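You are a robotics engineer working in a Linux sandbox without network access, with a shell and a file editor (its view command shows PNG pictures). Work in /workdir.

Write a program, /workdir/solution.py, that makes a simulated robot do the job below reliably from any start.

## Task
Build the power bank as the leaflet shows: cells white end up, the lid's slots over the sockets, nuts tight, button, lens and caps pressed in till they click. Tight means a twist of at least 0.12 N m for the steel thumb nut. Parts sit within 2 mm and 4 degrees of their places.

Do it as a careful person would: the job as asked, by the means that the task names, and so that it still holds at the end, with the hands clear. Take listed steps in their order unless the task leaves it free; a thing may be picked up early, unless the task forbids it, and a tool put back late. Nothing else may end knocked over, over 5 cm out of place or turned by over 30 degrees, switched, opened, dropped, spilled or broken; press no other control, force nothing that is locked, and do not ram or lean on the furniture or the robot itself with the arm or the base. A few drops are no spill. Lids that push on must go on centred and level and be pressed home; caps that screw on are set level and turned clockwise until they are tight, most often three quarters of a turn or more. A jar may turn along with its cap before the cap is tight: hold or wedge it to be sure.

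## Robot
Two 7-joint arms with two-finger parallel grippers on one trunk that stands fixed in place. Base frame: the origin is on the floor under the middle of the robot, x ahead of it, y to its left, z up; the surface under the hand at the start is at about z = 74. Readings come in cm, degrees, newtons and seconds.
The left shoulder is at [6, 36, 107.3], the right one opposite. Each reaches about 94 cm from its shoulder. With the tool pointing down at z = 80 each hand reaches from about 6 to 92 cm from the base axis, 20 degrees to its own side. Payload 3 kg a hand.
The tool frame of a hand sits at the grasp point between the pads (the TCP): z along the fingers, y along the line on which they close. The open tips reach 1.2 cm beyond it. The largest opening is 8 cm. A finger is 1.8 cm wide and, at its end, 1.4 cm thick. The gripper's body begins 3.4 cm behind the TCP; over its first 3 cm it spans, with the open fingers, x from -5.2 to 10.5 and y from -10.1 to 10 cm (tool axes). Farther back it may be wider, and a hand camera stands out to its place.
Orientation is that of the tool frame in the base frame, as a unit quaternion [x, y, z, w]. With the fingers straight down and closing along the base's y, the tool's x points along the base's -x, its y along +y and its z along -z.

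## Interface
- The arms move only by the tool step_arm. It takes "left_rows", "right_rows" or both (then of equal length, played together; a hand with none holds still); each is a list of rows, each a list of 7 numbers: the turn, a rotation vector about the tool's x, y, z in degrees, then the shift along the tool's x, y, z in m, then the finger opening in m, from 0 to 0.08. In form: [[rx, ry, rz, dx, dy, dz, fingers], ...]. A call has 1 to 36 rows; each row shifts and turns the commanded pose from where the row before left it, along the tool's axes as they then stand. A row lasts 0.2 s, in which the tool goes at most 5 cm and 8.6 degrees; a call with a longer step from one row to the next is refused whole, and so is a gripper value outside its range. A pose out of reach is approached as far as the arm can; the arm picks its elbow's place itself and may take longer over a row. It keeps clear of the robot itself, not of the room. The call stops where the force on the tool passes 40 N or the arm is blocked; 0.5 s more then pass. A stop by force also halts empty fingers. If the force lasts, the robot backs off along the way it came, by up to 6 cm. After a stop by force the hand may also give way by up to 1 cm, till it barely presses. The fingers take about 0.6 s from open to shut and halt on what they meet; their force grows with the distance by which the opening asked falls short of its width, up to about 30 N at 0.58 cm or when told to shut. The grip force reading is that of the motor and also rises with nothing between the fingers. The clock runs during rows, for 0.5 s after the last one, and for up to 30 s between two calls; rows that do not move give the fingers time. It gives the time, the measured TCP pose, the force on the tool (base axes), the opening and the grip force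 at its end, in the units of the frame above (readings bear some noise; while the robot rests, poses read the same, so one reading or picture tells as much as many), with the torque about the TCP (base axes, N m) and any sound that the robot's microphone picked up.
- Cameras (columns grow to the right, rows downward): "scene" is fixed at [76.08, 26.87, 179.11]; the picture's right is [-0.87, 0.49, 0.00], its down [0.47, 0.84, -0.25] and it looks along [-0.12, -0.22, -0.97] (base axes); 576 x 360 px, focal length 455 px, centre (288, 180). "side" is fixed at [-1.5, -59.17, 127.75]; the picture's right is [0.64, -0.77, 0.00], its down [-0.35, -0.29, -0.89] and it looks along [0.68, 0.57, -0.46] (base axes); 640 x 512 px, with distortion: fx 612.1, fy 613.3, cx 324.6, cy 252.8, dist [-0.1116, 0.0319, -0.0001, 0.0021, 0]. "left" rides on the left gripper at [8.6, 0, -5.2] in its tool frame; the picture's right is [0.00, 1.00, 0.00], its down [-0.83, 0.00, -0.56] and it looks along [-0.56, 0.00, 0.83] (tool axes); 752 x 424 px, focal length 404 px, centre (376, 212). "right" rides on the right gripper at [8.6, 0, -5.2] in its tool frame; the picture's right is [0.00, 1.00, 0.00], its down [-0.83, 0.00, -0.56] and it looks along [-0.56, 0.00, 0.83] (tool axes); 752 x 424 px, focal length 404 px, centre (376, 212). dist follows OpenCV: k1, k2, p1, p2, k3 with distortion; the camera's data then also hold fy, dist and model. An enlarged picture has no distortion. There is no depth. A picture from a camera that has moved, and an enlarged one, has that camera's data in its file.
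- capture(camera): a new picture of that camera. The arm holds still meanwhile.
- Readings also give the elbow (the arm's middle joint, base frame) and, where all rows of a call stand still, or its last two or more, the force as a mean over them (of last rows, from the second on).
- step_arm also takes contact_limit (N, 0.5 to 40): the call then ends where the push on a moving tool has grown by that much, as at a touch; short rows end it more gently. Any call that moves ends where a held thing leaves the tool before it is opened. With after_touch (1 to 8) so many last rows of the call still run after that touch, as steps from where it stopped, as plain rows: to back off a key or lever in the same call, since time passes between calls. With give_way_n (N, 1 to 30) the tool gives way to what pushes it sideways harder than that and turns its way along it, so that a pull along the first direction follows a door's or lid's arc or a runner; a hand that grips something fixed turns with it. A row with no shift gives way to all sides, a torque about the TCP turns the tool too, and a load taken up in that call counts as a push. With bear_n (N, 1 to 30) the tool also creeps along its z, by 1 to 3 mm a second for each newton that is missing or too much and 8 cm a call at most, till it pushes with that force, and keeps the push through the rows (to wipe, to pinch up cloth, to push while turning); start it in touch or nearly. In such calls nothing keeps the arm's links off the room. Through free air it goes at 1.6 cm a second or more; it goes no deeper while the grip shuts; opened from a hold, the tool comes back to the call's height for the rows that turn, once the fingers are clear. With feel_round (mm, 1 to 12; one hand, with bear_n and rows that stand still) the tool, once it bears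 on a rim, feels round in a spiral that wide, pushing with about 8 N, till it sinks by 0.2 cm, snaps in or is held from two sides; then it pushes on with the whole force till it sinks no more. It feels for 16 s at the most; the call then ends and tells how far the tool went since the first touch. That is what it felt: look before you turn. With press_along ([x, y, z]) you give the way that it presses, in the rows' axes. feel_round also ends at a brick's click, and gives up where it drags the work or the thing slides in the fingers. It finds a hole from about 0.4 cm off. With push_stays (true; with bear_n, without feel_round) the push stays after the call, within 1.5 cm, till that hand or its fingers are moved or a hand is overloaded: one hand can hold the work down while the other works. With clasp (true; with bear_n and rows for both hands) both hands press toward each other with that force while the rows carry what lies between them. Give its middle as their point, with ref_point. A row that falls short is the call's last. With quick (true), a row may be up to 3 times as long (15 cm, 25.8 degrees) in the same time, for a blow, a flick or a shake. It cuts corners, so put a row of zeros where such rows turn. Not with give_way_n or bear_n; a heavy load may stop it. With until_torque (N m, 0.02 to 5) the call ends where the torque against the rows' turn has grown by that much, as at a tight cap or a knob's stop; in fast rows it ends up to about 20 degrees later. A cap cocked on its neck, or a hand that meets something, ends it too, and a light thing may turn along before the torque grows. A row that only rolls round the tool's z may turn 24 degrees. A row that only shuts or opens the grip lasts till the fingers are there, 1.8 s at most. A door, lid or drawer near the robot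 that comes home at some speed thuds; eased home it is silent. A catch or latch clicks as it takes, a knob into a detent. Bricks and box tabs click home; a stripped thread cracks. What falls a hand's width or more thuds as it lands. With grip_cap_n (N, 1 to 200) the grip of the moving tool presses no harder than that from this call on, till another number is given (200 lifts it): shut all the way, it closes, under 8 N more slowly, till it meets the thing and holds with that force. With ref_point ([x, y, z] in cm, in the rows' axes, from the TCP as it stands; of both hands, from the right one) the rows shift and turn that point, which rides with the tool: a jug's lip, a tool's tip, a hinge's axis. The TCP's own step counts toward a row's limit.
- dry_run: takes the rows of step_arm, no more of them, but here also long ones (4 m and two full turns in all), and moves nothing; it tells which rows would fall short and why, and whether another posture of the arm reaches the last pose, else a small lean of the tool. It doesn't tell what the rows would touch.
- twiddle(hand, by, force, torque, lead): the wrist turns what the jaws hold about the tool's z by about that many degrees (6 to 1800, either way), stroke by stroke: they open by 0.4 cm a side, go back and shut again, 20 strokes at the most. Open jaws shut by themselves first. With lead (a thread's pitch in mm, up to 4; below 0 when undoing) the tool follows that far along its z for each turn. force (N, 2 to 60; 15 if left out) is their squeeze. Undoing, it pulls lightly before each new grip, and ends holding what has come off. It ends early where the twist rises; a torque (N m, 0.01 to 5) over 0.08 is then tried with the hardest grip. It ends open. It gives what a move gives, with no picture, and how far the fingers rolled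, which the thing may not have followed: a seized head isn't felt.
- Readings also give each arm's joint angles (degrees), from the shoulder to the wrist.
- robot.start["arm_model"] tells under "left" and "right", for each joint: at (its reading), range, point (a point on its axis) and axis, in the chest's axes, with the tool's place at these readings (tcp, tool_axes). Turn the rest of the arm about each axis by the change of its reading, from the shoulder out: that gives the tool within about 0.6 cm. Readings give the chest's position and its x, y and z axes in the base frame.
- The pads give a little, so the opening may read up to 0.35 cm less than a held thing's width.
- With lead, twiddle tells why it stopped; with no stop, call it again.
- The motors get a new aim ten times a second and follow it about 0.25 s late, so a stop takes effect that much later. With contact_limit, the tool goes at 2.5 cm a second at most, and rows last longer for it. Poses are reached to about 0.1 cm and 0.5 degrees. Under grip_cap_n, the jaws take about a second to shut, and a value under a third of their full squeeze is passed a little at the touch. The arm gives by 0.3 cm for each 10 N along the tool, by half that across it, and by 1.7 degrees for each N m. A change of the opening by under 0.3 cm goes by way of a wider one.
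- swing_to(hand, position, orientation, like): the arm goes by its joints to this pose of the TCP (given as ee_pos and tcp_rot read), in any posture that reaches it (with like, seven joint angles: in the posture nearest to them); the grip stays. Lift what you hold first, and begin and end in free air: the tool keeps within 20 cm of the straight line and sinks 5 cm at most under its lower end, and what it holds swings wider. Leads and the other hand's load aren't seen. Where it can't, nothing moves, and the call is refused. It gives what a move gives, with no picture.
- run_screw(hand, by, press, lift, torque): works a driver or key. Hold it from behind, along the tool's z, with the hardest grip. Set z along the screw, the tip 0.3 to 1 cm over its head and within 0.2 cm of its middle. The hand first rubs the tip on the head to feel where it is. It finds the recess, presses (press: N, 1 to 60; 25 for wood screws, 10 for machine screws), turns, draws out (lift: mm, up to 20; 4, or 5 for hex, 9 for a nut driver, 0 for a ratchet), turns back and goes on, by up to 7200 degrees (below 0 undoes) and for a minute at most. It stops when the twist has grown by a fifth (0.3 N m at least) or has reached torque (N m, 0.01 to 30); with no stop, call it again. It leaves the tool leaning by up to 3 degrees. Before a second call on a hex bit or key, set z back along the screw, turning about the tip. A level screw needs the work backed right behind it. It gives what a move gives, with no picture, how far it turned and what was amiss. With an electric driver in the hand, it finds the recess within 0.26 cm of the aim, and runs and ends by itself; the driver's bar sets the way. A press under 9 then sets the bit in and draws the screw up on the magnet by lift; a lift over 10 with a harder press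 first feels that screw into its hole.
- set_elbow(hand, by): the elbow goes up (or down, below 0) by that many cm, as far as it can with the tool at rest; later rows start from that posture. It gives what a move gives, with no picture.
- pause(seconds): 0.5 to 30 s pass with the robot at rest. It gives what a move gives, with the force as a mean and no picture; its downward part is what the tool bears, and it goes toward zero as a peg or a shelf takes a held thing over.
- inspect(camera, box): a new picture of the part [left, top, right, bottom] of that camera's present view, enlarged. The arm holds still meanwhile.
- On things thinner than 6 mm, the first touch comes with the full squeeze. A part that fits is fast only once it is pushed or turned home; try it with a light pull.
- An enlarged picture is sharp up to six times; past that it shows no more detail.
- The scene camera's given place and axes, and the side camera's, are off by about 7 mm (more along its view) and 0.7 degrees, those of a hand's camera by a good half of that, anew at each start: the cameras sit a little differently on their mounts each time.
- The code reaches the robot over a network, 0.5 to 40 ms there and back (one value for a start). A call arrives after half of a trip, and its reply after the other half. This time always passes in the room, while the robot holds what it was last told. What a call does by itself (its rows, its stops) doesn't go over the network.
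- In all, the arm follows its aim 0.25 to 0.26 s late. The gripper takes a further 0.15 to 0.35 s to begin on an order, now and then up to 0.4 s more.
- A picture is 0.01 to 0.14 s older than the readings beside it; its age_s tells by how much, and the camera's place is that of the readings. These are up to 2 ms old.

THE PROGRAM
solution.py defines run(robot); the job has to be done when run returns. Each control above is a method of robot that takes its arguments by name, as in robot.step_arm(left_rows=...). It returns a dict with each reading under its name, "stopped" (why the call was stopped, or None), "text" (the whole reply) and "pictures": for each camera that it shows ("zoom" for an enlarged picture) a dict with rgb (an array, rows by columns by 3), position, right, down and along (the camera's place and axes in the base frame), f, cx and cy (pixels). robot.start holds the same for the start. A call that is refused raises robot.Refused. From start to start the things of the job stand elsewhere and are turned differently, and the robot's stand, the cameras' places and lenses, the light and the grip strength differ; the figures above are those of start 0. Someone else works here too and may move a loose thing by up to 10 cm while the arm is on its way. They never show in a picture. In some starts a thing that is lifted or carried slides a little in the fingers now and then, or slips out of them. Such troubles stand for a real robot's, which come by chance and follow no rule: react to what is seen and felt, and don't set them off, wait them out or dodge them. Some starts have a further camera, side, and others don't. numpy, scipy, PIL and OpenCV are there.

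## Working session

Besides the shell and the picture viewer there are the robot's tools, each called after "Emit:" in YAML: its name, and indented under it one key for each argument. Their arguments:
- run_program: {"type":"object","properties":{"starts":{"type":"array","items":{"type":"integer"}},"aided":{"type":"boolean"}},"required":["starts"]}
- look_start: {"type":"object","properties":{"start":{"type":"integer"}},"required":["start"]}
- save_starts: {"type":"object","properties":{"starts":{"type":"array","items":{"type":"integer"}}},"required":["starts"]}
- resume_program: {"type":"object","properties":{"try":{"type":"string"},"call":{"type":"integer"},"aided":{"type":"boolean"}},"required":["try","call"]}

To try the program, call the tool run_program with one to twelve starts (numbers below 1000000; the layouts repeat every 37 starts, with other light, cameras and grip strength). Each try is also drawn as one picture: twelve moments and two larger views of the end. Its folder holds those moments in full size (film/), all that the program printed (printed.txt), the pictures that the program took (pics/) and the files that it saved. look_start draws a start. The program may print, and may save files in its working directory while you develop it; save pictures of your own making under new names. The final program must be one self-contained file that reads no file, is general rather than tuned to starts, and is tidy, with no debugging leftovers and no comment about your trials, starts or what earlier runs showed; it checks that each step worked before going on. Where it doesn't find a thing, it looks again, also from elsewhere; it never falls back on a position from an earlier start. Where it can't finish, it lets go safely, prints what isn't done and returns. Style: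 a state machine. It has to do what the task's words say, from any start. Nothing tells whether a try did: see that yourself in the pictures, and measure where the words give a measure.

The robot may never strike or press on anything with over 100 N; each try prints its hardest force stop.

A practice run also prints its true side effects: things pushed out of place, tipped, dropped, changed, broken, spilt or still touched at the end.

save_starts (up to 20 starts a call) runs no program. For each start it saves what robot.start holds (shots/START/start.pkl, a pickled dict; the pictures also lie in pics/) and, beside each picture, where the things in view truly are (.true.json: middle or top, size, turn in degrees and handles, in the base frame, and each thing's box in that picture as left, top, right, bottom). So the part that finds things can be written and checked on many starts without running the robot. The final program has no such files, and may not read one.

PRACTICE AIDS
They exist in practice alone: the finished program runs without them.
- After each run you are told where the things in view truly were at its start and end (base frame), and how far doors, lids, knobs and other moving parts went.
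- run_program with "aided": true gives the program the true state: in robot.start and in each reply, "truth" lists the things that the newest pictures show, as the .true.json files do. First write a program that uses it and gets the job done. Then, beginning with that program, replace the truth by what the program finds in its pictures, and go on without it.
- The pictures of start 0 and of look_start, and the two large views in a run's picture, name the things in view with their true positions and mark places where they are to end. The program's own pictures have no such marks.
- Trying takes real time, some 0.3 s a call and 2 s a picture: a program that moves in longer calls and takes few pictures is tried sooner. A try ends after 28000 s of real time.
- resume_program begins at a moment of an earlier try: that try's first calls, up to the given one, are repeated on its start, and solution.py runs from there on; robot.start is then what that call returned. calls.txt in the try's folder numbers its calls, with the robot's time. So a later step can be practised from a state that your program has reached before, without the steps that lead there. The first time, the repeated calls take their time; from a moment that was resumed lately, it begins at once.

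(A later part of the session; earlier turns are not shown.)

Emit:
run_program:
  starts: [253,254,255,256,257,258,250]
  aided: true

```text
start 253: the program ran to its end; ended at 1229 s after 785 calls; force stops 0; side effects: none; picture: runs/040_start253/film.png
truly, at the start (base frame, cm): lithium cell middle [51.2, 9.4, 77.2], turned -27.0 degrees; lithium cell middle [63.1, 19.7, 77.6], turned -35.0 degrees; lithium cell middle [63.7, 15.3, 77.6], turned 12.0 degrees; lithium cell middle [64.4, 11.0, 77.6], turned 59.0 degrees; lithium cell middle [70.4, 26.3, 77.2], turned -162.0 degrees; lithium cell middle [67.8, 20.4, 77.6], turned 153.0 degrees; lithium cell middle [68.5, 16.0, 77.6], turned -160.0 degrees; lithium cell middle [71.7, 1.3, 77.2], turned -132.0 degrees; upright charging board middle [76.2, -27.0, 77.4], turned -90.0 degrees; contact bar middle [59.4, -48.5, 75.7], turned 29.0 degrees; contact bar middle [79.6, -2.4, 74.4], turned 77.0 degrees; socket board middle [67.5, -27.0, 76.7], turned -90.0 degrees; aluminium sleeve middle [85.7, 18.1, 77.9], turned 137.0 degrees; power bank lid middle [74.5, -41.0, 76.5], turned -90.0 degrees; steel thumb nut middle [73.1, -29.6, 76.0], turned -71.0 degrees; steel thumb nut middle [54.5, -37.7, 74.9], turned -86.0 degrees
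truly, at the end (base frame, cm): lithium cell middle [70.7, -6.9, 78.3], turned -117.0 degrees; lithium cell middle [67.4, -11.0, 78.3], turned -43.0 degrees; lithium cell middle [70.6, -11.0, 78.3], turned 33.0 degrees; lithium cell middle [70.6, -8.9, 78.3], turned 64.0 degrees; lithium cell middle [67.4, -6.8, 78.3], turned 92.0 degrees; lithium cell middle [67.4, -8.9, 78.3], turned 129.0 degrees; lithium cell middle [67.4, -13.1, 78.3], turned -124.0 degrees; lithium cell middle [70.6, -13.2, 78.3], turned 153.0 degrees; upright charging board middle [68.9, -10.0, 78.1], turned -91.0 degrees; contact bar middle [67.4, -10.0, 81.4], turned 89.0 degrees; contact bar middle [70.6, -10.0, 81.4], turned 90.0 degrees; socket board middle [69.0, -10.0, 82.4], turned -91.0 degrees; aluminium sleeve middle [69.0, -10.0, 79.0], turned 89.0 degrees; power bank lid middle [69.0, -10.0, 83.2], turned -91.0 degrees; steel thumb nut middle [69.1, -6.2, 84.2], turned -82.0 degrees; steel thumb nut middle [52.1, -3.2, 74.9], turned -10.0 degrees
Stopped because the left hand didn't get hold of the nut. Not put in: 1 x nut, 1 x button, 1 x lens, 2 x cap.
1230s calls 785 cpu 78 MB 391; #456 the right hand didn't get hold of the contact bar; #686 the left hand didn't get hold of the nut; #707 the left hand didn't get hold of the nut; #728 the left hand didn't get hold of the nut; #748 the left hand didn't get hold of the nut; #769 the left hand didn't get hold of the nut; #780 the left hand didn't get hold of the nut

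start 254: the program ran to its end; ended at 762 s after 674 calls; force stops 0; side effects: none; picture: runs/040_start254/film.png
truly, at the start (base frame, cm): lithium cell middle [45.8, 17.4, 77.2], turned 51.0 degrees; lithium cell middle [61.4, 20.9, 77.6], turned -42.0 degrees; lithium cell middle [54.8, 16.4, 77.2], turned 145.0 degrees; lithium cell middle [45.7, -4.3, 77.2], turned -141.0 degrees; lithium cell middle [55.0, 24.8, 77.2], turned -56.0 degrees; lithium cell middle [66.2, 20.9, 77.6], turned 146.0 degrees; lithium cell middle [66.2, 16.5, 77.6], turned -167.0 degrees; lithium cell middle [78.0, 3.9, 77.2], turned -134.0 degrees; upright charging board middle [76.2, -22.0, 77.4], turned -90.0 degrees; contact bar middle [78.8, -4.9, 74.4], turned 35.0 degrees; contact bar middle [57.1, -53.3, 74.4], turned -162.0 degrees; socket board middle [67.5, -22.0, 76.7], turned -90.0 degrees; aluminium sleeve middle [78.9, 22.6, 77.9], turned 105.0 degrees; power bank lid middle [74.5, -36.0, 76.5], turned -90.0 degrees; steel thumb nut middle [53.2, -14.5, 74.6], turned 140.0 degrees; steel thumb nut middle [76.5, -47.4, 74.6], turned 43.0 degrees
truly, at the end (base frame, cm): lithium cell middle [70.6, -8.1, 78.3], turned -26.0 degrees; lithium cell middle [67.4, -1.8, 78.3], turned 17.0 degrees; lithium cell middle [67.3, -6.0, 78.3], turned 110.0 degrees; lithium cell middle [70.7, -1.8, 78.3], turned -96.0 degrees; lithium cell middle [70.6, -4.0, 78.3], turned -64.0 degrees; lithium cell middle [70.7, -6.1, 78.3], turned 115.0 degrees; lithium cell middle [67.3, -8.2, 78.3], turned -123.0 degrees; lithium cell middle [67.4, -4.0, 78.3], turned -120.0 degrees; upright charging board middle [76.8, -24.7, 78.2], turned -149.0 degrees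; contact bar middle [78.8, -4.9, 74.4], turned 35.0 degrees; contact bar middle [57.1, -53.3, 74.4], turned -162.0 degrees; socket board middle [67.5, -22.0, 76.7], turned -90.0 degrees; aluminium sleeve middle [78.9, 22.6, 77.9], turned 105.0 degrees; power bank lid middle [74.5, -36.0, 76.5], turned -90.0 degrees; steel thumb nut middle [53.2, -14.5, 74.6], turned 140.0 degrees; steel thumb nut middle [76.5, -47.4, 74.6], turned 43.0 degrees
Stopped because no charging board is to be seen. Not put in: 1 x charging board, 2 x contact bar, 1 x socket board, 1 x sleeve, 1 x lid, 2 x nut, 1 x button, 1 x lens, 2 x cap.
762s calls 674 cpu 91 MB 367; #181 the right hand was stopped on its way: stopped in row 15 (right hand): the ; #464 the right hand was stopped on its way: stopped in row 8 (right hand): the h; #521 no charging board is to be seen; #578 no charging board is to be seen; #624 no charging board is to be seen; #670 no charging board is to be seen

start 255: the program ran to its end; ended at 545 s after 490 calls; force stops 0; side effects: none; picture: runs/040_start255/film.png
truly, at the start (base frame, cm): lithium cell middle [45.1, 25.5, 77.2], turned 84.0 degrees; lithium cell middle [52.7, 18.5, 77.2], turned 20.0 degrees; lithium cell middle [59.6, 13.2, 77.6], turned 6.0 degrees; lithium cell middle [59.7, 8.8, 77.6], turned 53.0 degrees; lithium cell middle [76.8, 17.9, 77.2], turned -79.0 degrees; lithium cell middle [74.3, 6.5, 77.2], turned -83.0 degrees; lithium cell middle [64.4, 13.4, 77.6], turned -166.0 degrees; lithium cell middle [53.7, -5.1, 77.2], turned 57.0 degrees; upright charging board middle [81.3, -26.8, 77.4], turned -96.0 degrees; contact bar middle [71.3, -50.4, 75.2], turned 109.0 degrees; contact bar middle [41.3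, -26.1, 74.4], turned -71.0 degrees; socket board middle [72.7, -25.9, 76.7], turned -96.0 degrees; aluminium sleeve middle [83.8, 27.6, 77.9], turned 34.0 degrees; power bank lid middle [78.3, -40.6, 76.5], turned -96.0 degrees; steel thumb nut middle [78.3, -8.8, 74.6], turned 35.0 degrees; steel thumb nut middle [60.0, -9.6, 74.6], turned -55.0 degrees
truly, at the end (base frame, cm): lithium cell middle [70.7, -1.8, 78.3], turned 114.0 degrees; lithium cell middle [70.7, -3.9, 78.3], turned 20.0 degrees; lithium cell middle [67.4, -3.9, 78.3], turned -12.0 degrees; lithium cell middle [67.4, -8.1, 78.3], turned -39.0 degrees; lithium cell middle [70.7, -6.1, 78.3], turned -108.0 degrees; lithium cell middle [67.4, -1.8, 78.3], turned -173.0 degrees; lithium cell middle [67.4, -6.1, 78.3], turned -169.0 degrees; lithium cell middle [70.7, -8.1, 78.3], turned 12.0 degrees; upright charging board middle [81.3, -26.8, 77.4], turned -96.0 degrees; contact bar middle [71.3, -50.4, 75.2], turned 109.0 degrees; contact bar middle [41.3, -26.1, 74.4], turned -71.0 degrees; socket board middle [72.7, -25.9, 76.7], turned -96.0 degrees; aluminium sleeve middle [83.8, 27.6, 77.9], turned 34.0 degrees; power bank lid middle [78.3, -40.6, 76.5], turned -96.0 degrees; steel thumb nut middle [78.3, -8.8, 74.6], turned 35.0 degrees; steel thumb nut middle [60.0, -9.6, 74.6], turned -55.0 degrees
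Stopped because there is no way to get the charging board to its place. Not put in: 1 x charging board, 2 x contact bar, 1 x socket board, 1 x sleeve, 1 x lid, 2 x nut, 1 x button, 1 x lens, 2 x cap.
545s calls 490 cpu 74 MB 367; #329 there is no way to get the charging board to its place; #367 there is no way to get the charging board to its place; #406 there is no way to get the charging board to its place; #445 there is no way to get the charging board to its place; #484 there is no way to get the charging board to its place

start 256: the program ran to its end; ended at 2999 s after 1339 calls; force stops 0; side effects: none; picture: runs/040_start256/film.png
truly, at the start (base frame, cm): lithium cell middle [55.6, 25.2, 77.2], turned -123.0 degrees; lithium cell middle [56.2, 5.0, 77.2], turned 70.0 degrees; lithium cell middle [59.4, 12.4, 77.2], turned -164.0 degrees; lithium cell middle [54.9, 0.0, 77.2], turned -10.0 degrees; lithium cell middle [74.3, 26.1, 77.2], turned -51.0 degrees; lithium cell middle [76.1, 14.7, 77.2], turned -115.0 degrees; lithium cell middle [71.3, 9.3, 77.6], turned -179.0 degrees; lithium cell middle [56.9, -6.3, 77.2], turned 94.0 degrees; upright charging board middle [80.9, -29.0, 77.4], turned -93.0 degrees; contact bar middle [41.6, -36.3, 74.4], turned -97.0 degrees; contact bar middle [42.7, -17.2, 74.4], turned 105.0 degrees; socket board middle [72.3, -28.6, 76.7], turned -93.0 degrees; aluminium sleeve middle [48.7, 16.1, 77.9], turned 102.0 degrees; power bank lid middle [78.7, -42.9, 76.5], turned -93.0 degrees; steel thumb nut middle [64.2, -0.8, 74.6], turned 12.0 degrees; steel thumb nut middle [57.6, -55.5, 74.6], turned -45.0 degrees
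truly, at the end (base frame, cm): lithium cell middle [67.4, -6.9, 78.3], turned -62.0 degrees; lithium cell middle [70.7, -9.0, 78.3], turned 72.0 degrees; lithium cell middle [70.7, -13.2, 78.3], turned 136.0 degrees; lithium cell middle [70.7, -11.1, 78.3], turned 8.0 degrees; lithium cell middle [67.4, -13.2, 78.3], turned -6.0 degrees; lithium cell middle [67.4, -9.0, 78.3], turned -102.0 degrees; lithium cell middle [67.4, -11.1, 78.3], turned 177.0 degrees; lithium cell middle [70.7, -6.9, 78.3], turned 19.0 degrees; upright charging board middle [68.9, -10.1, 78.1], turned -90.0 degrees; contact bar middle [67.4, -10.0, 81.4], turned -90.0 degrees; contact bar middle [70.7, -10.0, 81.4], turned 90.0 degrees; socket board middle [69.0, -10.1, 82.4], turned -90.0 degrees; aluminium sleeve middle [69.0, -10.0, 79.0], turned 90.0 degrees; power bank lid middle [69.1, -10.0, 83.2], turned 90.0 degrees; steel thumb nut middle [69.0, -13.8, 84.2], turned -53.0 degrees; steel thumb nut middle [69.0, -6.2, 84.2], turned -34.0 degrees
Stopped because the lens doesn't get to its place. Not put in: 1 x lens, 2 x cap.
2999s calls 1339 cpu 93 MB 399; #495 the right hand was stopped on its way: stopped in row 11 (right hand): the ; #1334 the lens doesn't get to its place

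start 257: the program ran to its end; ended at 1419 s after 841 calls; force stops 0; side effects: none; picture: runs/040_start257/film.png
truly, at the start (base frame, cm): lithium cell middle [75.7, 39.3, 77.2], turned 52.0 degrees; lithium cell middle [59.4, 22.0, 77.2], turned 23.0 degrees; lithium cell middle [66.9, 22.4, 77.6], turned 10.0 degrees; lithium cell middle [63.0, 7.6, 77.2], turned -163.0 degrees; lithium cell middle [86.0, 34.0, 77.2], turned 163.0 degrees; lithium cell middle [71.2, 27.3, 77.6], turned 151.0 degrees; lithium cell middle [71.7, 22.9, 77.6], turned -162.0 degrees; lithium cell middle [68.5, 11.1, 77.2], turned 71.0 degrees; upright charging board middle [80.4, -15.1, 77.4], turned -90.0 degrees; contact bar middle [44.9, -27.6, 74.4], turned -121.0 degrees; contact bar middle [57.3, -14.4, 75.3], turned 175.0 degrees; socket board middle [71.7, -15.1, 76.7], turned -90.0 degrees; aluminium sleeve middle [83.1, 23.3, 77.9], turned 18.0 degrees; power bank lid middle [78.8, -29.1, 76.5], turned -90.0 degrees; steel thumb nut middle [54.7, -4.7, 74.6], turned -18.0 degrees; steel thumb nut middle [62.9, -0.1, 74.6], turned -30.0 degrees
truly, at the end (base frame, cm): lithium cell middle [75.6, 1.1, 78.3], turned 8.0 degrees; lithium cell middle [75.6, 3.2, 78.3], turned 53.0 degrees; lithium cell middle [72.3, 1.1, 78.3], turned -12.0 degrees; lithium cell middle [75.7, -3.1, 78.3], turned 167.0 degrees; lithium cell middle [72.4, -1.0, 78.3], turned 81.0 degrees; lithium cell middle [72.4, 3.2, 78.3], turned -155.0 degrees; lithium cell middle [72.4, -3.1, 78.3], turned -120.0 degrees; lithium cell middle [75.6, -1.1, 78.3], turned 41.0 degrees; upright charging board middle [74.0, 0.0, 78.1], turned -90.0 degrees; contact bar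 middle [75.6, 0.0, 81.4], turned -90.0 degrees; contact bar middle [72.4, 0.1, 81.4], turned -90.0 degrees; socket board middle [74.0, 0.0, 82.4], turned -90.0 degrees; aluminium sleeve middle [74.0, 0.0, 79.0], turned -90.0 degrees; power bank lid middle [74.0, 0.0, 83.2], turned -90.0 degrees; steel thumb nut middle [74.0, 3.8, 84.2], turned -38.0 degrees; steel thumb nut middle [74.0, -3.8, 84.2], turned -21.0 degrees
The power bank is built.
1419s calls 841 cpu 74 MB 367; #323 the left hand was stopped on its way: stopped in row 17 (left hand): the he

start 258: the program ran to its end; ended at 669 s after 567 calls; force stops 0; side effects: none; picture: runs/040_start258/film.png
truly, at the start (base frame, cm): lithium cell middle [56.3, 36.3, 77.2], turned 50.0 degrees; lithium cell middle [49.9, 27.0, 77.2], turned 63.0 degrees; lithium cell middle [66.3, 26.6, 77.6], turned -1.0 degrees; lithium cell middle [56.9, 13.0, 77.2], turned -108.0 degrees; lithium cell middle [78.3, 37.3, 77.2], turned 171.0 degrees; lithium cell middle [71.5, 30.6, 77.6], turned 140.0 degrees; lithium cell middle [71.1, 26.2, 77.6], turned -173.0 degrees; lithium cell middle [81.4, 9.9, 77.2], turned -9.0 degrees; upright charging board middle [81.2, -12.0, 77.4], turned -90.0 degrees; contact bar middle [75.4, -39.5, 74.4], turned 50.0 degrees; contact bar middle [83.4, -2.7, 74.4], turned 8.0 degrees; socket board middle [72.5, -12.0, 76.7], turned -90.0 degrees; aluminium sleeve middle [83.3, 18.9, 77.9], turned 95.0 degrees; power bank lid middle [79.5, -26.0, 76.5], turned -90.0 degrees; steel thumb nut middle [69.7, -22.1, 76.0], turned 143.0 degrees; steel thumb nut middle [65.3, 15.8, 74.6], turned 36.0 degrees
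truly, at the end (base frame, cm): lithium cell middle [75.7, 8.1, 78.3], turned 65.0 degrees; lithium cell middle [75.6, 6.1, 78.3], turned 34.0 degrees; lithium cell middle [72.3, 6.1, 78.3], turned -28.0 degrees; lithium cell middle [75.6, 3.9, 78.3], turned -123.0 degrees; lithium cell middle [75.6, 1.9, 78.3], turned -144.0 degrees; lithium cell middle [72.3, 8.2, 78.3], turned -170.0 degrees; lithium cell middle [72.4, 1.8, 78.3], turned -138.0 degrees; lithium cell middle [72.3, 4.0, 78.3], turned 34.0 degrees; upright charging board middle [74.0, 5.0, 78.1], turned -90.0 degrees; contact bar middle [75.6, 5.0, 81.4], turned 90.0 degrees; contact bar middle [83.4, -2.7, 74.4], turned 8.0 degrees; socket board middle [72.6, -12.0, 76.7], turned -90.0 degrees; aluminium sleeve middle [83.3, 18.9, 77.9], turned 95.0 degrees; power bank lid middle [79.6, -26.0, 76.5], turned -90.0 degrees; steel thumb nut middle [69.8, -22.1, 76.0], turned 143.0 degrees; steel thumb nut middle [65.3, 15.8, 74.6], turned 36.0 degrees
Stopped because there is no way to get the contact bar to its place. Not put in: 1 x contact bar, 1 x socket board, 1 x sleeve, 1 x lid, 2 x nut, 1 x button, 1 x lens, 2 x cap.
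669s calls 567 cpu 94 MB 470; #399 there is no way to get the contact bar to its place; #446 there is no way to get the contact bar to its place; #483 there is no way to get the contact bar to its place; #522 there is no way to get the contact bar to its place; #561 there is no way to get the contact bar to its place

start 250: the program ran to its end; ended at 660 s after 574 calls; force stops 0; side effects: none; picture: runs/040_start250/film.png
truly, at the start (base frame, cm): lithium cell middle [62.1, 23.0, 77.2], turned -171.0 degrees; lithium cell middle [46.1, 15.6, 77.6], turned -13.0 degrees; lithium cell middle [48.3, 11.7, 77.6], turned 34.0 degrees; lithium cell middle [51.2, -6.3, 77.2], turned 117.0 degrees; lithium cell middle [72.5, 23.8, 77.2], turned -7.0 degrees; lithium cell middle [50.3, 18.0, 77.6], turned 175.0 degrees; lithium cell middle [52.5, 14.1, 77.6], turned -138.0 degrees; lithium cell middle [57.7, -3.0, 77.2], turned 12.0 degrees; upright charging board middle [79.7, -22.1, 77.4], turned -88.0 degrees; contact bar middle [40.5, -29.6, 74.4], turned -105.0 degrees; contact bar middle [79.9, -7.5, 74.4], turned -64.0 degrees; socket board middle [71.1, -22.4, 76.7], turned -88.0 degrees; aluminium sleeve middle [70.6, 12.1, 77.9], turned 111.0 degrees; power bank lid middle [78.5, -36.2, 76.5], turned -88.0 degrees; steel thumb nut middle [61.6, 4.8, 74.6], turned -32.0 degrees; steel thumb nut middle [62.2, -8.4, 74.6], turned 30.0 degrees
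truly, at the end (base frame, cm): lithium cell middle [70.7, -4.0, 78.3], turned 160.0 degrees; lithium cell middle [67.4, -4.0, 78.3], turned -13.0 degrees; lithium cell middle [67.4, -8.2, 78.3], turned -56.0 degrees; lithium cell middle [70.7, -1.9, 78.3], turned 176.0 degrees; lithium cell middle [70.7, -6.1, 78.3], turned -37.0 degrees; lithium cell middle [67.4, -6.1, 78.3], turned 160.0 degrees; lithium cell middle [67.4, -1.9, 78.3], turned 147.0 degrees; lithium cell middle [70.7, -8.2, 78.3], turned -18.0 degrees; upright charging board middle [83.1, -14.9, 75.1], turned -85.0 degrees; contact bar middle [40.5, -29.6, 74.4], turned -105.0 degrees; contact bar middle [39.9, -15.5, 74.4], turned -108.0 degrees; socket board middle [71.1, -22.4, 76.7], turned -88.0 degrees; aluminium sleeve middle [70.6, 12.1, 77.9], turned 111.0 degrees; power bank lid middle [78.5, -36.2, 76.5], turned -88.0 degrees; steel thumb nut middle [61.6, 4.8, 74.6], turned -32.0 degrees; steel thumb nut middle [62.2, -8.4, 74.6], turned 30.0 degrees
Stopped because there is no way to get the charging board to its place. Not put in: 1 x charging board, 2 x contact bar, 1 x socket board, 1 x sleeve, 1 x lid, 2 x nut, 1 x button, 1 x lens, 2 x cap.
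660s calls 574 cpu 79 MB 383; #396 the right hand was stopped on its way: stopped in row 7 (right hand): the h; #438 the charging board is not where it was seen; #485 there is no way to get the charging board to its place; #531 there is no way to get the charging board to its place; #568 there is no way to get the charging board to its place
```

```bash
cd /workdir; W=230 dev/ev 040_start253 440 470; echo ...; W=230 dev/lg 040_start253 640 712
```

```text
 look#446 examine contact bar score 0.97 moved [0.81 -0.27 -1.26 31.48 -18.75 175.67]
 route ('contact bar', '+z', ([52.67, -4.28, 74.42])) pickRt0y90o3.60^0.00c0.4 > carryRt0y90o3.60^0.61c1.6
 look#449 hover contact bar score 1.00 moved [-0.01 -0.02 -0. 0. 0. 0. ]
!! SETBACK the right hand didn't get hold of the contact bar
== #456 602s recover contact bar(10)
...
 #640 850s step R2 68.97,-6.21,11.40 err[-0.04 -0. -0.05] F[0.2 -0.2 0.7] w2.84 q39,42,-16,91,14,49,103 cl4.0 
 #641 851s step R2 68.98,-6.20,11.52 err[-0.03 0.01 0.07] F[-0.2 -0.5 -0.3] w2.84 q39,42,-16,91,14,49,103 cl4.0 
 #642 852s step R2 68.98,-6.20,11.52 err[-0.03 0.01 0.07] F[0.6 0.3 0.2] w2.84 q39,42,-16,91,14,49,103 cl4.0 
 #643 853s step R2 68.98,-6.22,11.40 err[-0.03 -0.01 -0.05] F[1.1 -0.3 1.4] w2.84 q39,42,-16,91,14,49,103 cl4.0 
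 #644 912s twid R0 69.06,-6.23,11.23 err[0.05 -0.02 -0.22] F[0.1 0.2 0. ] w2.82 q38,42,-15,91,14,49,113 {'by': 1500, 'force': 30, 'torque': 0.2, 'lead': 0.8} fingers rolled: 910.0 | strokes: 6
 look#645 place nut score 0.89 moved [0.05 0.03 -0.18 -0.15 -0.08 0. ]
 #646 913s step R3 68.93,-6.20,11.22 err[-0.08 0.01 -0.05] F[0. 0.1 -0.4] w2.82 q38,42,-15,91,14,48,113 cl4.0 
 #647 914s step R2 69.09,-6.15,11.33 err[0.08 0.06 0.06] F[1.1 0.6 -0.3] w2.82 q38,42,-15,91,14,49,113 cl4.0 
 #648 915s step R2 69.09,-6.13,11.22 err[0.08 0.08 -0.05] F[-0.6 0.2 0.4] w2.82 q38,42,-15,91,14,49,113 cl4.0 
 #649 916s step R2 69.05,-6.22,11.33 err[0.04 -0.01 0.06] F[-0.1 -0.6 0.4] w2.82 q38,42,-15,91,14,49,113 cl4.0 
 #650 917s step R2 68.94,-6.18,11.23 err[-0.07 0.03 -0.04] F[-0.1 -0.2 1.2] w2.82 q38,42,-15,91,14,48,113 cl4.0 
 #651 982s twid R0 69.04,-6.23,11.07 err[0.03 -0.02 -0.2 ] F[-0.1 0. -0. ] w2.81 q69,62,-59,88,58,64,119 {'by': 1500, 'force': 30, 'torque': 0.2, 'lead': 0.8} fingers rolled: 780.0 | strokes: 7
 look#652 place nut score 0.96 moved [0.04 0.04 -0.14 -0.19 0.11 -0. ]
 #653 983s step R3 69.04,-6.23,11.08 err[0.03 -0.02 -0.05] F[0.1 0.1 -0.2] w2.81 q69,62,-59,88,58,64,119 cl4.0 
 #654 1056s twid R0 68.99,-6.27,11.09 err[-0.02 -0.06 -0.04] F[0. 0.1 0. ] w2.81 q25,41,0,91,0,48,-24 {'by': 1500, 'force': 30, 'torque': 0.2, 'lead': 0.8} fingers rolled: 724.0 | strokes: 7 | stopped: the twist at the wrist rose 
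 #655 1058s step R6 69.06,-6.30,15.02 err[0.07 -0.03 -0.07] F[0.3 -0. 0.1] w2.81 q25,38,0,91,0,52,-24 
== #655 1058s cpu68 check nut(14)
 look#656 place nut score 0.92 moved [0.03 -0. -0.03 -0.07 0.1 -0. ]
== #656 1058s cpu68 choose nut(15)
== #656 1058s cpu68 plan nut(15)
 route ('nut', '+y', ([54.53, -37.68, 74.85])) pickRt0y3o3.20^0.00c2.5 > hand_overLt48y-90o2.40^0.00c6.9 > hand_overRt90y-4o3.00^0.00c4.8 > carryRt0y60o3.20^0.00c0.0
== #656 1058s cpu70 pick nut(15)
 #657 1061s step R1 69.12,-6.20,19.02 err[0.13 0.07 -0.04] F[0.1 -0.5 -0.5] w2.81 q25,34,0,90,0,56,-24 
 #658 1063s swin R0 53.69,-37.77,19.11 err[-15.3 -31.5 0.05] F[-0.4 0. 0.7] w2.81 q0,1,-2,141,0,38,-5 
 #660 1065s step R6 53.63,-37.73,10.22 err[-0.13 -0. 0.02] F[0.3 0.2 -0.3] w3.18 q0,13,-2,142,0,25,-6 
 look#661 hover nut score 0.88 moved [0. 0.01 0. 0. -0.04 -0.02]
 #662 1066s step R3 53.74,-37.66,10.25 err[-0.03 0.06 0.05] F[-0.1 -0.3 -0. ] w3.18 q0,13,-2,142,0,25,-6 
 #663 1070s step R17 53.77,-37.76,2.02 err[0. -0.04 -0.08] F[0.3 -0.8 0.2] w3.18 q-1,27,-1,139,1,14,-6 cl4.0 
 #664 1072s step R5 53.83,-37.68,1.52 err[0.06 0.04 -0.08] F[0.3 -0.2 0.4] w3.18 q-1,27,-1,139,1,14,-6 {'contact_limit': np.float64(4.0)} 
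 #665 1072s step R2 53.78,-37.76,1.52 err[0.01 -0.04 -0.08] F[0.1 0.3 -0.1] w3.18 q-1,27,-1,139,1,14,-6 {'contact_limit': np.float64(4.0)} 
 #666 1073s step R2 53.66,-37.72,1.66 err[-0.11 -0. 0.06] F[-0.6 -0.2 -0.2] w3.18 q-1,27,-1,139,1,14,-6 {'contact_limit': np.float64(4.0)} 
 #667 1074s step R2 53.83,-37.68,1.63 err[0.06 0.04 0.03] F[0.2 -0.8 1.1] w3.18 q-1,27,-1,139,1,14,-6 {'contact_limit': np.float64(4.0)} 
 #668 1075s step R1 53.83,-37.69,1.62 err[0.06 0.03 0.02] F[0.1 0.1 0.1] w1.7 q-1,27,-1,139,1,14,-6 {'grip_cap_n': 25.0} 
 #669 1076s step R3 53.71,-37.82,3.13 err[-0.06 -0.1 0.03] F[-0.6 -0.8 -0.9] w1.7 q-1,25,-1,140,1,16,-6 
 #670 1078s step R4 53.80,-37.69,10.20 err[0.03 0.03 0. ] F[0.2 -0.6 0. ] w1.7 q0,13,-2,142,0,25,-6 
== #670 1078s cpu70 plan nut(15)
 route ('nut', '-z~41', ([52., -2., 88.])) hand_overLt48y-90o2.40^0.00c6.9 > hand_overRt90y-4o3.00^0.00c4.8 > carryRt0y60o3.20^0.00c0.0
== #670 1078s cpu71 hand_over nut(15)
 #671 1080s step R3 53.79,-37.68,18.82 err[0.02 0.04 0.02] F[1.2 1. -0.3] w1.7 q0,1,-2,141,0,38,-5 
 #672 1083s swin R0 52.46,-11.19,18.81 err[-1.31 26.53 0.01] F[0. 1. -0.3] w1.7 q-27,11,50,137,54,33,-94 
 #674 1085s step R8 51.98,-2.93,13.88 err[-0.02 0.11 -0.1 ] F[0.1 0.2 -0.2] w1.7 q-25,32,57,131,64,20,-127 
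 #675 1088s swin L0 51.97,7.30,22.80 err[9.97 -40.7 -11.2 ] F[0.3 0.2 0.5] w6.88 q-20,6,44,135,70,42,-122 
 #677 1090s step L5 52.06,7.29,22.41 err[0.06 -0.03 -0.05] F[0.4 0.2 -0.2] w2.99 q-20,7,44,135,70,42,-123 
 #678 1092s step L6 52.02,1.92,17.76 err[0.02 -0.16 -0.06] F[-0.1 -0.1 -0.4] w2.99 q-14,20,45,130,71,30,-125 
 look#680 two nut score 0.85 moved [-0.01 0.01 -0.02 -0.22 -0.09 0.09]
 as thought 0.85 True in tool [0.01 0.01 0.02 -0.03 0.23 -0.16]
 #681 1093s step L4 52.09,0.98,16.68 err[0.12 -0.11 -0.02] F[0.3 0.2 0. ] w2.39 q-13,23,46,129,73,28,-128 
 #682 1096s step L12 51.96,-0.84,15.07 err[-0.02 -0.05 0.01] F[-0.3 -0.2 0.1] w2.39 q-11,27,47,127,73,24,-129 cl3.0 
 #683 1097s step L1 51.98,-0.83,15.08 err[-0. -0.04 0.02] F[0.4 0.2 0. ] w1.64 q-11,27,47,127,73,24,-129 {'grip_cap_n': 25.0} 
 #684 1099s step L3 51.99,-0.83,15.04 err[0.01 -0.04 -0.02] F[-0. 0.2 0.4] w2.37 q-11,27,47,127,73,24,-129 
 #685 1100s step L3 51.94,0.31,16.05 err[-0.04 -0.03 0. ] F[-0.9 -0.5 0.2] w2.37 q-13,25,47,129,73,26,-128 
 #686 1101s step L2 52.04,7.14,21.96 err[0.1 0.01 0.01] F[0.4 0.8 -1. ] w2.37 q-22,8,46,135,71,41,-124 
!! SETBACK the left hand didn't get hold of the nut
== #686 1101s cpu72 recover nut(15)
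 #687 1102s step R2 51.98,-2.92,14.46 err[-0.02 0.12 -0.04] F[-0.2 -0.2 -0.8] w1.7 q-25,31,57,132,64,20,-126 
== #687 1102s cpu72 plan nut(15)
 route ('nut', '-z~42', ([52., -2., 88.])) hand_overLt49y-90o2.40^0.00c6.9 > hand_overRt90y-4o3.00^0.00c4.8 > carryRt0y60o3.20^0.00c0.0
== #687 1102s cpu73 hand_over nut(15)
 #688 1103s step L1 51.94,7.14,22.96 err[0. 0.01 0.06] F[-0.9 -0.1 -0.4] w2.37 q-22,7,46,135,70,42,-123 
 #689 1106s swin L0 41.92,48.05,33.99 err[-10.02 40.92 11.09] F[-0.7 -0.1 -0.6] w2.37 q-18,-30,0,147,0,63,-18 
 #691 1108s step L5 41.96,48.01,33.99 err[-0.04 0.01 -0.01] F[0. 0. -0.2] w2.37 q-18,-30,0,147,0,63,-18 
 #693 1110s step R5 51.99,-3.06,13.95 err[-0.02 -0.01 -0.05] F[-0.1 -0.3 -0.4] w1.7 q-25,32,57,131,64,20,-127 
 #694 1113s swin L0 51.99,7.31,22.83 err[9.99 -40.69 -11.17] F[0.4 0.3 -0.2] w2.37 q-21,6,45,135,70,42,-122 
 #696 1114s step L5 52.00,7.29,22.44 err[0.03 -0.05 0. ] F[0. -0.2 -0.2] w2.98 q-21,7,45,135,70,41,-123 
 #697 1116s step L6 52.01,2.17,17.76 err[0.02 0.08 -0.05] F[0.6 -0. -0.5] w2.98 q-15,20,46,131,72,29,-126 
 look#699 two nut score 0.79 moved [0.03 -0.03 0.01 0.39 0.56 -0.53]
 as thought 0.78 True in tool [0.02 -0.01 -0.02 0.03 -0.39 0.77]
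 #700 1118s step L4 52.04,0.95,16.69 err[-0.01 0.02 -0.08] F[0.2 -0.4 0.1] w2.35 q-13,23,46,129,70,27,-125 
 #701 1121s step L12 52.04,-0.88,15.13 err[0.01 0.05 0.03] F[-0.2 0.1 0.2] w2.35 q-10,27,46,127,71,24,-126 cl3.0 
 #702 1122s step L2 52.04,-0.88,15.14 err[0.01 0.05 0.04] F[-0.5 -0.2 0.4] w2.35 q-10,27,46,127,71,24,-126 cl3.0 
 #703 1123s step L2 51.99,-0.98,15.15 err[-0.04 -0.05 0.05] F[-0.7 0.7 -0.1] w2.35 q-10,27,46,127,71,24,-126 cl3.0 
 #704 1124s step L1 52.01,-0.97,15.16 err[-0.02 -0.04 0.06] F[0.3 -0.1 0.2] w1.64 q-10,27,46,127,71,24,-126 {'grip_cap_n': 25.0} 
 #705 1125s step L3 52.01,-0.97,15.16 err[-0.02 -0.04 0.06] F[0.2 0.3 -0.1] w2.35 q-10,27,46,127,71,24,-126 
 #706 1126s step L3 51.99,0.14,16.02 err[-0.06 -0.05 -0.08] F[0. -0.3 0.5] w2.35 q-12,24,46,128,71,26,-126 
 #707 1127s step L2 52.15,6.85,22.00 err[0.04 -0.04 -0.1 ] F[0. 0.1 -0.6] w2.35 q-20,9,45,134,69,40,-122 
!! SETBACK the left hand didn't get hold of the nut
== #707 1127s cpu73 recover nut(15)
 #708 1128s step R2 52.03,-3.02,14.43 err[0.02 0.03 -0.07] F[0. 0. 0.5] w1.7 q-26,31,58,132,65,20,-127 
== #708 1128s cpu73 plan nut(15)
 route ('nut', '-z~41', ([52., -2., 88.])) hand_overLt48y-90o2.40^0.00c6.9 > hand_overRt90y-4o3.00^0.00c4.8 > carryRt0y60o3.20^0.00c0.0
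== #708 1128s cpu74 hand_over nut(15)
 #709 1130s step L1 52.16,6.87,22.68 err[0.05 -0.02 -0.07] F[0.3 -0.2 0.2] w2.35 q-20,8,45,134,69,41,-122 
 #710 1133s swin L0 42.00,48.03,33.99 err[-10.11 41.14 11.24] F[0.1 0.3 0. ] w2.35 q-18,-30,-1,147,0,63,-18 
 #712 1134s step L5 42.03,48.01,33.99 err[0.03 0.01 -0.01] F[0. -0.1 -0.2] w2.35 q-18,-30,-1,147,0,63,-18 
```

```bash
cd /workdir; for s in 253 254 255 256 257 258 250; do echo "=== $s"; grep -nE "left the tool|heard" runs/040_start$s/log.txt | sed -E "s/q-?[0-9]+(,-?[0-9]+){6}//; s/ +/ /g; s/err\[[^]]*\]//; s/the commanded pose is now the measured one//" | grep -v "snap" | cut -c1-260; done
```

```text
=== 253
=== 254
134: #181 244s step R18 54.57,-2.83,18.48  F[-1.2 -0.8 0.5] w0.01 heard: thud | stopped in row 15 (right hand): the held thing left the tool; 
135:!! SETBACK the right hand was stopped on its way: stopped in row 15 (right hand): the held thing left the tool; 
448: #464 591s step R15 73.00,-14.54,18.42  F[ 0.2 1.8 -0.5] w0.0 stopped in row 8 (right hand): the held thing left the tool; 
449:!! SETBACK the right hand was stopped on its way: stopped in row 8 (right hand): the held thing left the tool; 
=== 255
=== 256
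542: #495 654s step R17 72.96,-23.32,13.70  F[-0.5 0.3 -0.5] w4.23 heard: thud | stopped in row 11 (right hand): the held thing left the tool; 
543:!! SETBACK the right hand was stopped on its way: stopped in row 11 (right hand): the held thing left the tool; 
=== 257
319: #323 420s step L20 72.96,0.69,19.12  F[-0.2 -1.6 0. ] w0.0 heard: thud | stopped in row 17 (left hand): the held thing left the tool; 
320:!! SETBACK the left hand was stopped on its way: stopped in row 17 (left hand): the held thing left the tool; 
=== 258
=== 250
399: #396 527s step R15 77.08,-17.54,18.98  F[-0.9 0.8 -0.9] w0.02 stopped in row 7 (right hand): the held thing left the tool; 
400:!! SETBACK the right hand was stopped on its way: stopped in row 7 (right hand): the held thing left the tool; 
```

```bash
cd /workdir; for s in 255 258; do W=420 P="stock|route" dev/ev 040_start$s | tail -3; done; W=250 dev/ev 040_start254 455 530; W=250 dev/ev 040_start250 385 490;  W=250 dev/ev 040_start256 480 640; ls runs/040_start255/film
```

```text
== #484 532s take_stock charging board(8)
 stock cap+z@47.2,-23.9:0.98 cap+z@46.9,-18.6:0.98 lid+z@78.3,-40.6:0.94 char+z@81.2,-26.8:0.79 cont+z~10@71.3,-50.4:0.73 cont+z@41.3,-26.1:0.72 lens-z@86.6,-39.9:0.62 sock+z@72.7,-26.0:0.62 butt-z@59.0,0.8:0.60 slee+z@83.8,27.6:0.57 nut+z@78.3,-8.8:0.49 nut+z@60.0,-9.6:0.49 missing []
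 route None None
== #561 654s take_stock contact bar(10)
 stock cap+z@84.9,-35.5:0.97 cap+z@52.1,-4.1:0.95 lid+z@79.6,-26.0:0.91 cont+z@83.4,-2.7:0.81 slee+z@83.3,19.0:0.76 nut+z@65.3,15.8:0.66 sock+z@72.7,-12.0:0.65 butt-z@61.3,0.1:0.64 lens-z@66.9,-0.7:0.61 nut+z@69.8,-22.1:0.60 missing []
 route None None
 look#455 hover charging board score 0.88 moved [-0.03 0.01 -0. -0. 0.01 0.09]
 route ('charging board', '+z', ([68.85, -5.01, 78.09])) carryRt0y90o1.55^1.31c3.4
 #464 591s step R15 73.00,-14.54,18.42 err[4. -9.5 5.75] F[0.2 1.8 -0.5] w0.0  @row 8: the held thing left the tool
!! SETBACK the right hand was stopped on its way: @row 8: the held thing left the tool
== #464 591s recover charging board(8)
== #501 607s take_stock charging board(8)
 stock cont+z@78.8,-4.9:0.91 cap+z@91.3,-29.2:0.87 cap+z@83.6,-31.0:0.87 lid+z@74.6,-36.0:0.81 cont+z@57.1,-53.3:0.79 sock+z@67.5,-22.0:0.73 butt-z@62.6,-11.7:0.73 nut+z@53.2,-14.5:0.72 slee+z@78.8,22.6:0.69 lens+y@68.0,-46.4:0.62 nut+z@76.5,-47.3:0.
 look#510 examine charging board score 0.00 moved None
 look#521 examine charging board score 0.00 moved None
!! SETBACK no charging board is to be seen
== #521 638s recover charging board(8)
 look#385 place cell score 0.96 moved [0. -0.02 0. 0.27 0.18 -0. ]
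 route ('charging board', '+z', ([79.59, -22.15, 77.4 ])) pickRt3y92o1.55^0.00c1.7 > carryRt0y90o1.55^1.32c3.4
 look#388 hover charging board score 0.94 moved [0. 0.01 0. 0.01 0.04 -0.3 ]
 route ('charging board', '+z', ([68.85, -5. , 78.12])) carryRt0y90o1.55^1.31c3.4
 #396 527s step R15 77.08,-17.54,18.98 err[8.08 -12.57 6.27] F[-0.9 0.8 -0.9] w0.02  @row 7: the held thing left the tool
!! SETBACK the right hand was stopped on its way: @row 7: the held thing left the tool
== #396 527s recover charging board(8)
== #432 542s take_stock charging board(8)
 stock cap+z@49.4,-20.2:0.94 cap+z@80.8,-47.7:0.87 cont+z@40.6,-29.6:0.87 lid+z@78.5,-36.2:0.82 lens-z@47.0,-21.2:0.72 sock+z@71.1,-22.4:0.70 slee+z@70.6,12.1:0.66 cont+z@39.9,-15.5:0.57 nut+z@61.6,4.9:0.53 butt-z@58.4,-11.4:0.53 nut+z@62.3,-8.4:0.46
 route ('charging board', '+z', ([79.35, -22.15, 77.37])) pickRt3y92o1.55^0.00c1.2 > carryRt0y90o1.55^1.32c3.4
 look#438 hover charging board score 0.27 moved [0.23 -0.13 -0. -0. 0.02 -3.84]
!! SETBACK the charging board is not where it was seen
== #438 556s recover charging board(8)
== #476 573s take_stock charging board(8)
 stock cap+z@80.8,-47.7:0.98 cont+z@39.9,-15.5:0.91 lid+z@78.5,-36.2:0.89 cap+z@49.4,-20.2:0.84 cont+z@40.6,-29.6:0.79 sock+z@71.1,-22.4:0.71 lens-z@47.0,-21.2:0.70 nut+z@61.6,4.9:0.66 butt-z@58.4,-11.4:0.60 nut+z@62.3,-8.4:0.60 slee+z@70.6,12.1:0.47
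 look#485 examine charging board score 0.78 moved [3.37 -2.72 1.58 111.82 128.65 -16.48]
 route None None
!! SETBACK there is no way to get the charging board to its place
== #485 592s recover charging board(8)
 look#482 place sleeve score 0.95 moved [0.01 0.01 0.01 0.13 0.09 -0.18]
 route ('lid', '+z', ([78.62, -42.92, 76.51])) pickRt0y87o7.40^0.00c0.8 > carryRt0y90o7.40^0.00c0.1
 look#485 hover lid score 1.00 moved [0.02 0.02 -0.01 0.03 -0.02 -0.03]
 route ('lid', '+z', ([69.01, -10.01, 83.2 ])) carryRt0y90o7.40^0.00c0.1
 #495 654s step R17 72.96,-23.32,13.70 err[3.95 -13.34 0.82] F[-0.5 0.3 -0.5] w4.23  heard: thud | @row 11: the held thing left the tool
!! SETBACK the right hand was stopped on its way: @row 11: the held thing left the tool
== #495 654s recover lid(13)
== #533 672s take_stock lid(13)
 stock cap+z@70.1,-57.2:0.96 nut+z@57.6,-55.5:0.73 cap+z@61.9,-16.9:0.72 butt-z@59.8,-12.1:0.69 lens-z@53.5,-56.8:0.67 nut+z@64.2,-0.8:0.63 lid-z@73.6,-21.9:0.48 missing []
 look#542 examine lid score 0.82 moved [-0.01 -0.03 -0.04 8.43 178.3 -22.98]
 route ('lid', '+z~15', ([73.59, -21.83, 75.5 ])) pickRt15y87o7.40^0.00c1.8 > hand_overLt90y0o7.20^0.00c4.2 > hand_overRt90y135o7.20^0.00c6.5 > carryRt0y90o7.40^0.00c0.1
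 look#545 hover lid score 0.80 moved [-0.02 0.02 0.01 0.04 0.01 0.1 ]
 route ('lid', '+y', ([52. , -2. , 92.7])) hand_overLt90y-0o7.20^0.00c4.2 > hand_overRt90y135o7.20^0.00c6.5 > carryRt0y90o7.40^0.00c0.1
 look#560 two lid score 0.89 moved [-0.02 0.04 0.01 -0.17 -0.24 1.84]
 as thought 0.87 True in tool [-0.01 0. -0.03 0.17 1.84 -0.24]
 route ('lid', '+y~45', ([52. , -2. , 91.71])) hand_overRt90y135o7.20^0.00c6.5 > carryRt0y90o7.40^0.00c0.1
 look#578 two lid score 0.60 moved [-0.03 0.06 -0.01 0.58 -0.06 0.18]
 as thought 0.57 True in tool [0.02 0.03 -0.06 -0.28 -0.54 0.06]
 route ('lid', '+z', ([69.01, -10.01, 83.2 ])) carryRt0y90o7.40^0.00c0.1
 look#591 hand lid score 0.69 moved [0.01 -0. -0.02 -0.41 0.2 0.18]
 look#597 place lid score 0.72 moved [0.06 0.02 -0.03 -0.07 0. 0.37]
 route ('nut', '+z', ([57.58, -55.47, 74.63])) pickRt0y30o3.20^0.00c0.0 > carryRt0y75o3.20^0.00c0.0
 look#600 hover nut score 1.00 moved [0.01 0. -0.02 -0. 0. 0.02]
 route ('nut', '+z', ([69.01, -6.21, 84.22])) carryRt0y75o3.20^0.00c0.0
 look#609 hand nut score 0.96 moved [0. -0.01 -0. 0.03 -0.02 0.01]
 look#614 place nut score 0.92 moved [0.03 -0.01 -0.13 0.05 -0.01 0. ]
 look#618 place nut score 0.92 moved [0.02 0.02 -0.2 0.01 0.01 0. ]
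 look#623 place nut score 0.89 moved [0.03 -0.02 -0.03 0.09 0.03 0. ]
 route ('nut', '+z', ([64.22, -0.78, 74.63])) pickLt15y-75o3.20^0.00c1.1 > put_downLt15y-90o3.20^0.00c3.5 > pickRt0y75o3.20^0.00c0.0 > carryRt0y60o3.20^0.00c0.0
 look#631 hover nut score 0.92 moved [0.02 -0.01 -0.01 0.03 0. 0.02]
 route ('nut', '+z', ([52. , -4. , 74.65])) put_downLt15y-90o3.20^0.00c3.5 > pickRt0y75o3.20^0.00c0.0 > carryRt0y60o3.20^0.00c0.0
== #638 987s put_down nut(15)
00_0s.png
01_33s.png
02_55s.png
03_104s.png
04_137s.png
05_162s.png
06_206s.png
07_244s.png
08_303s.png
09_376s.png
10_442s.png
11_545s.png
```

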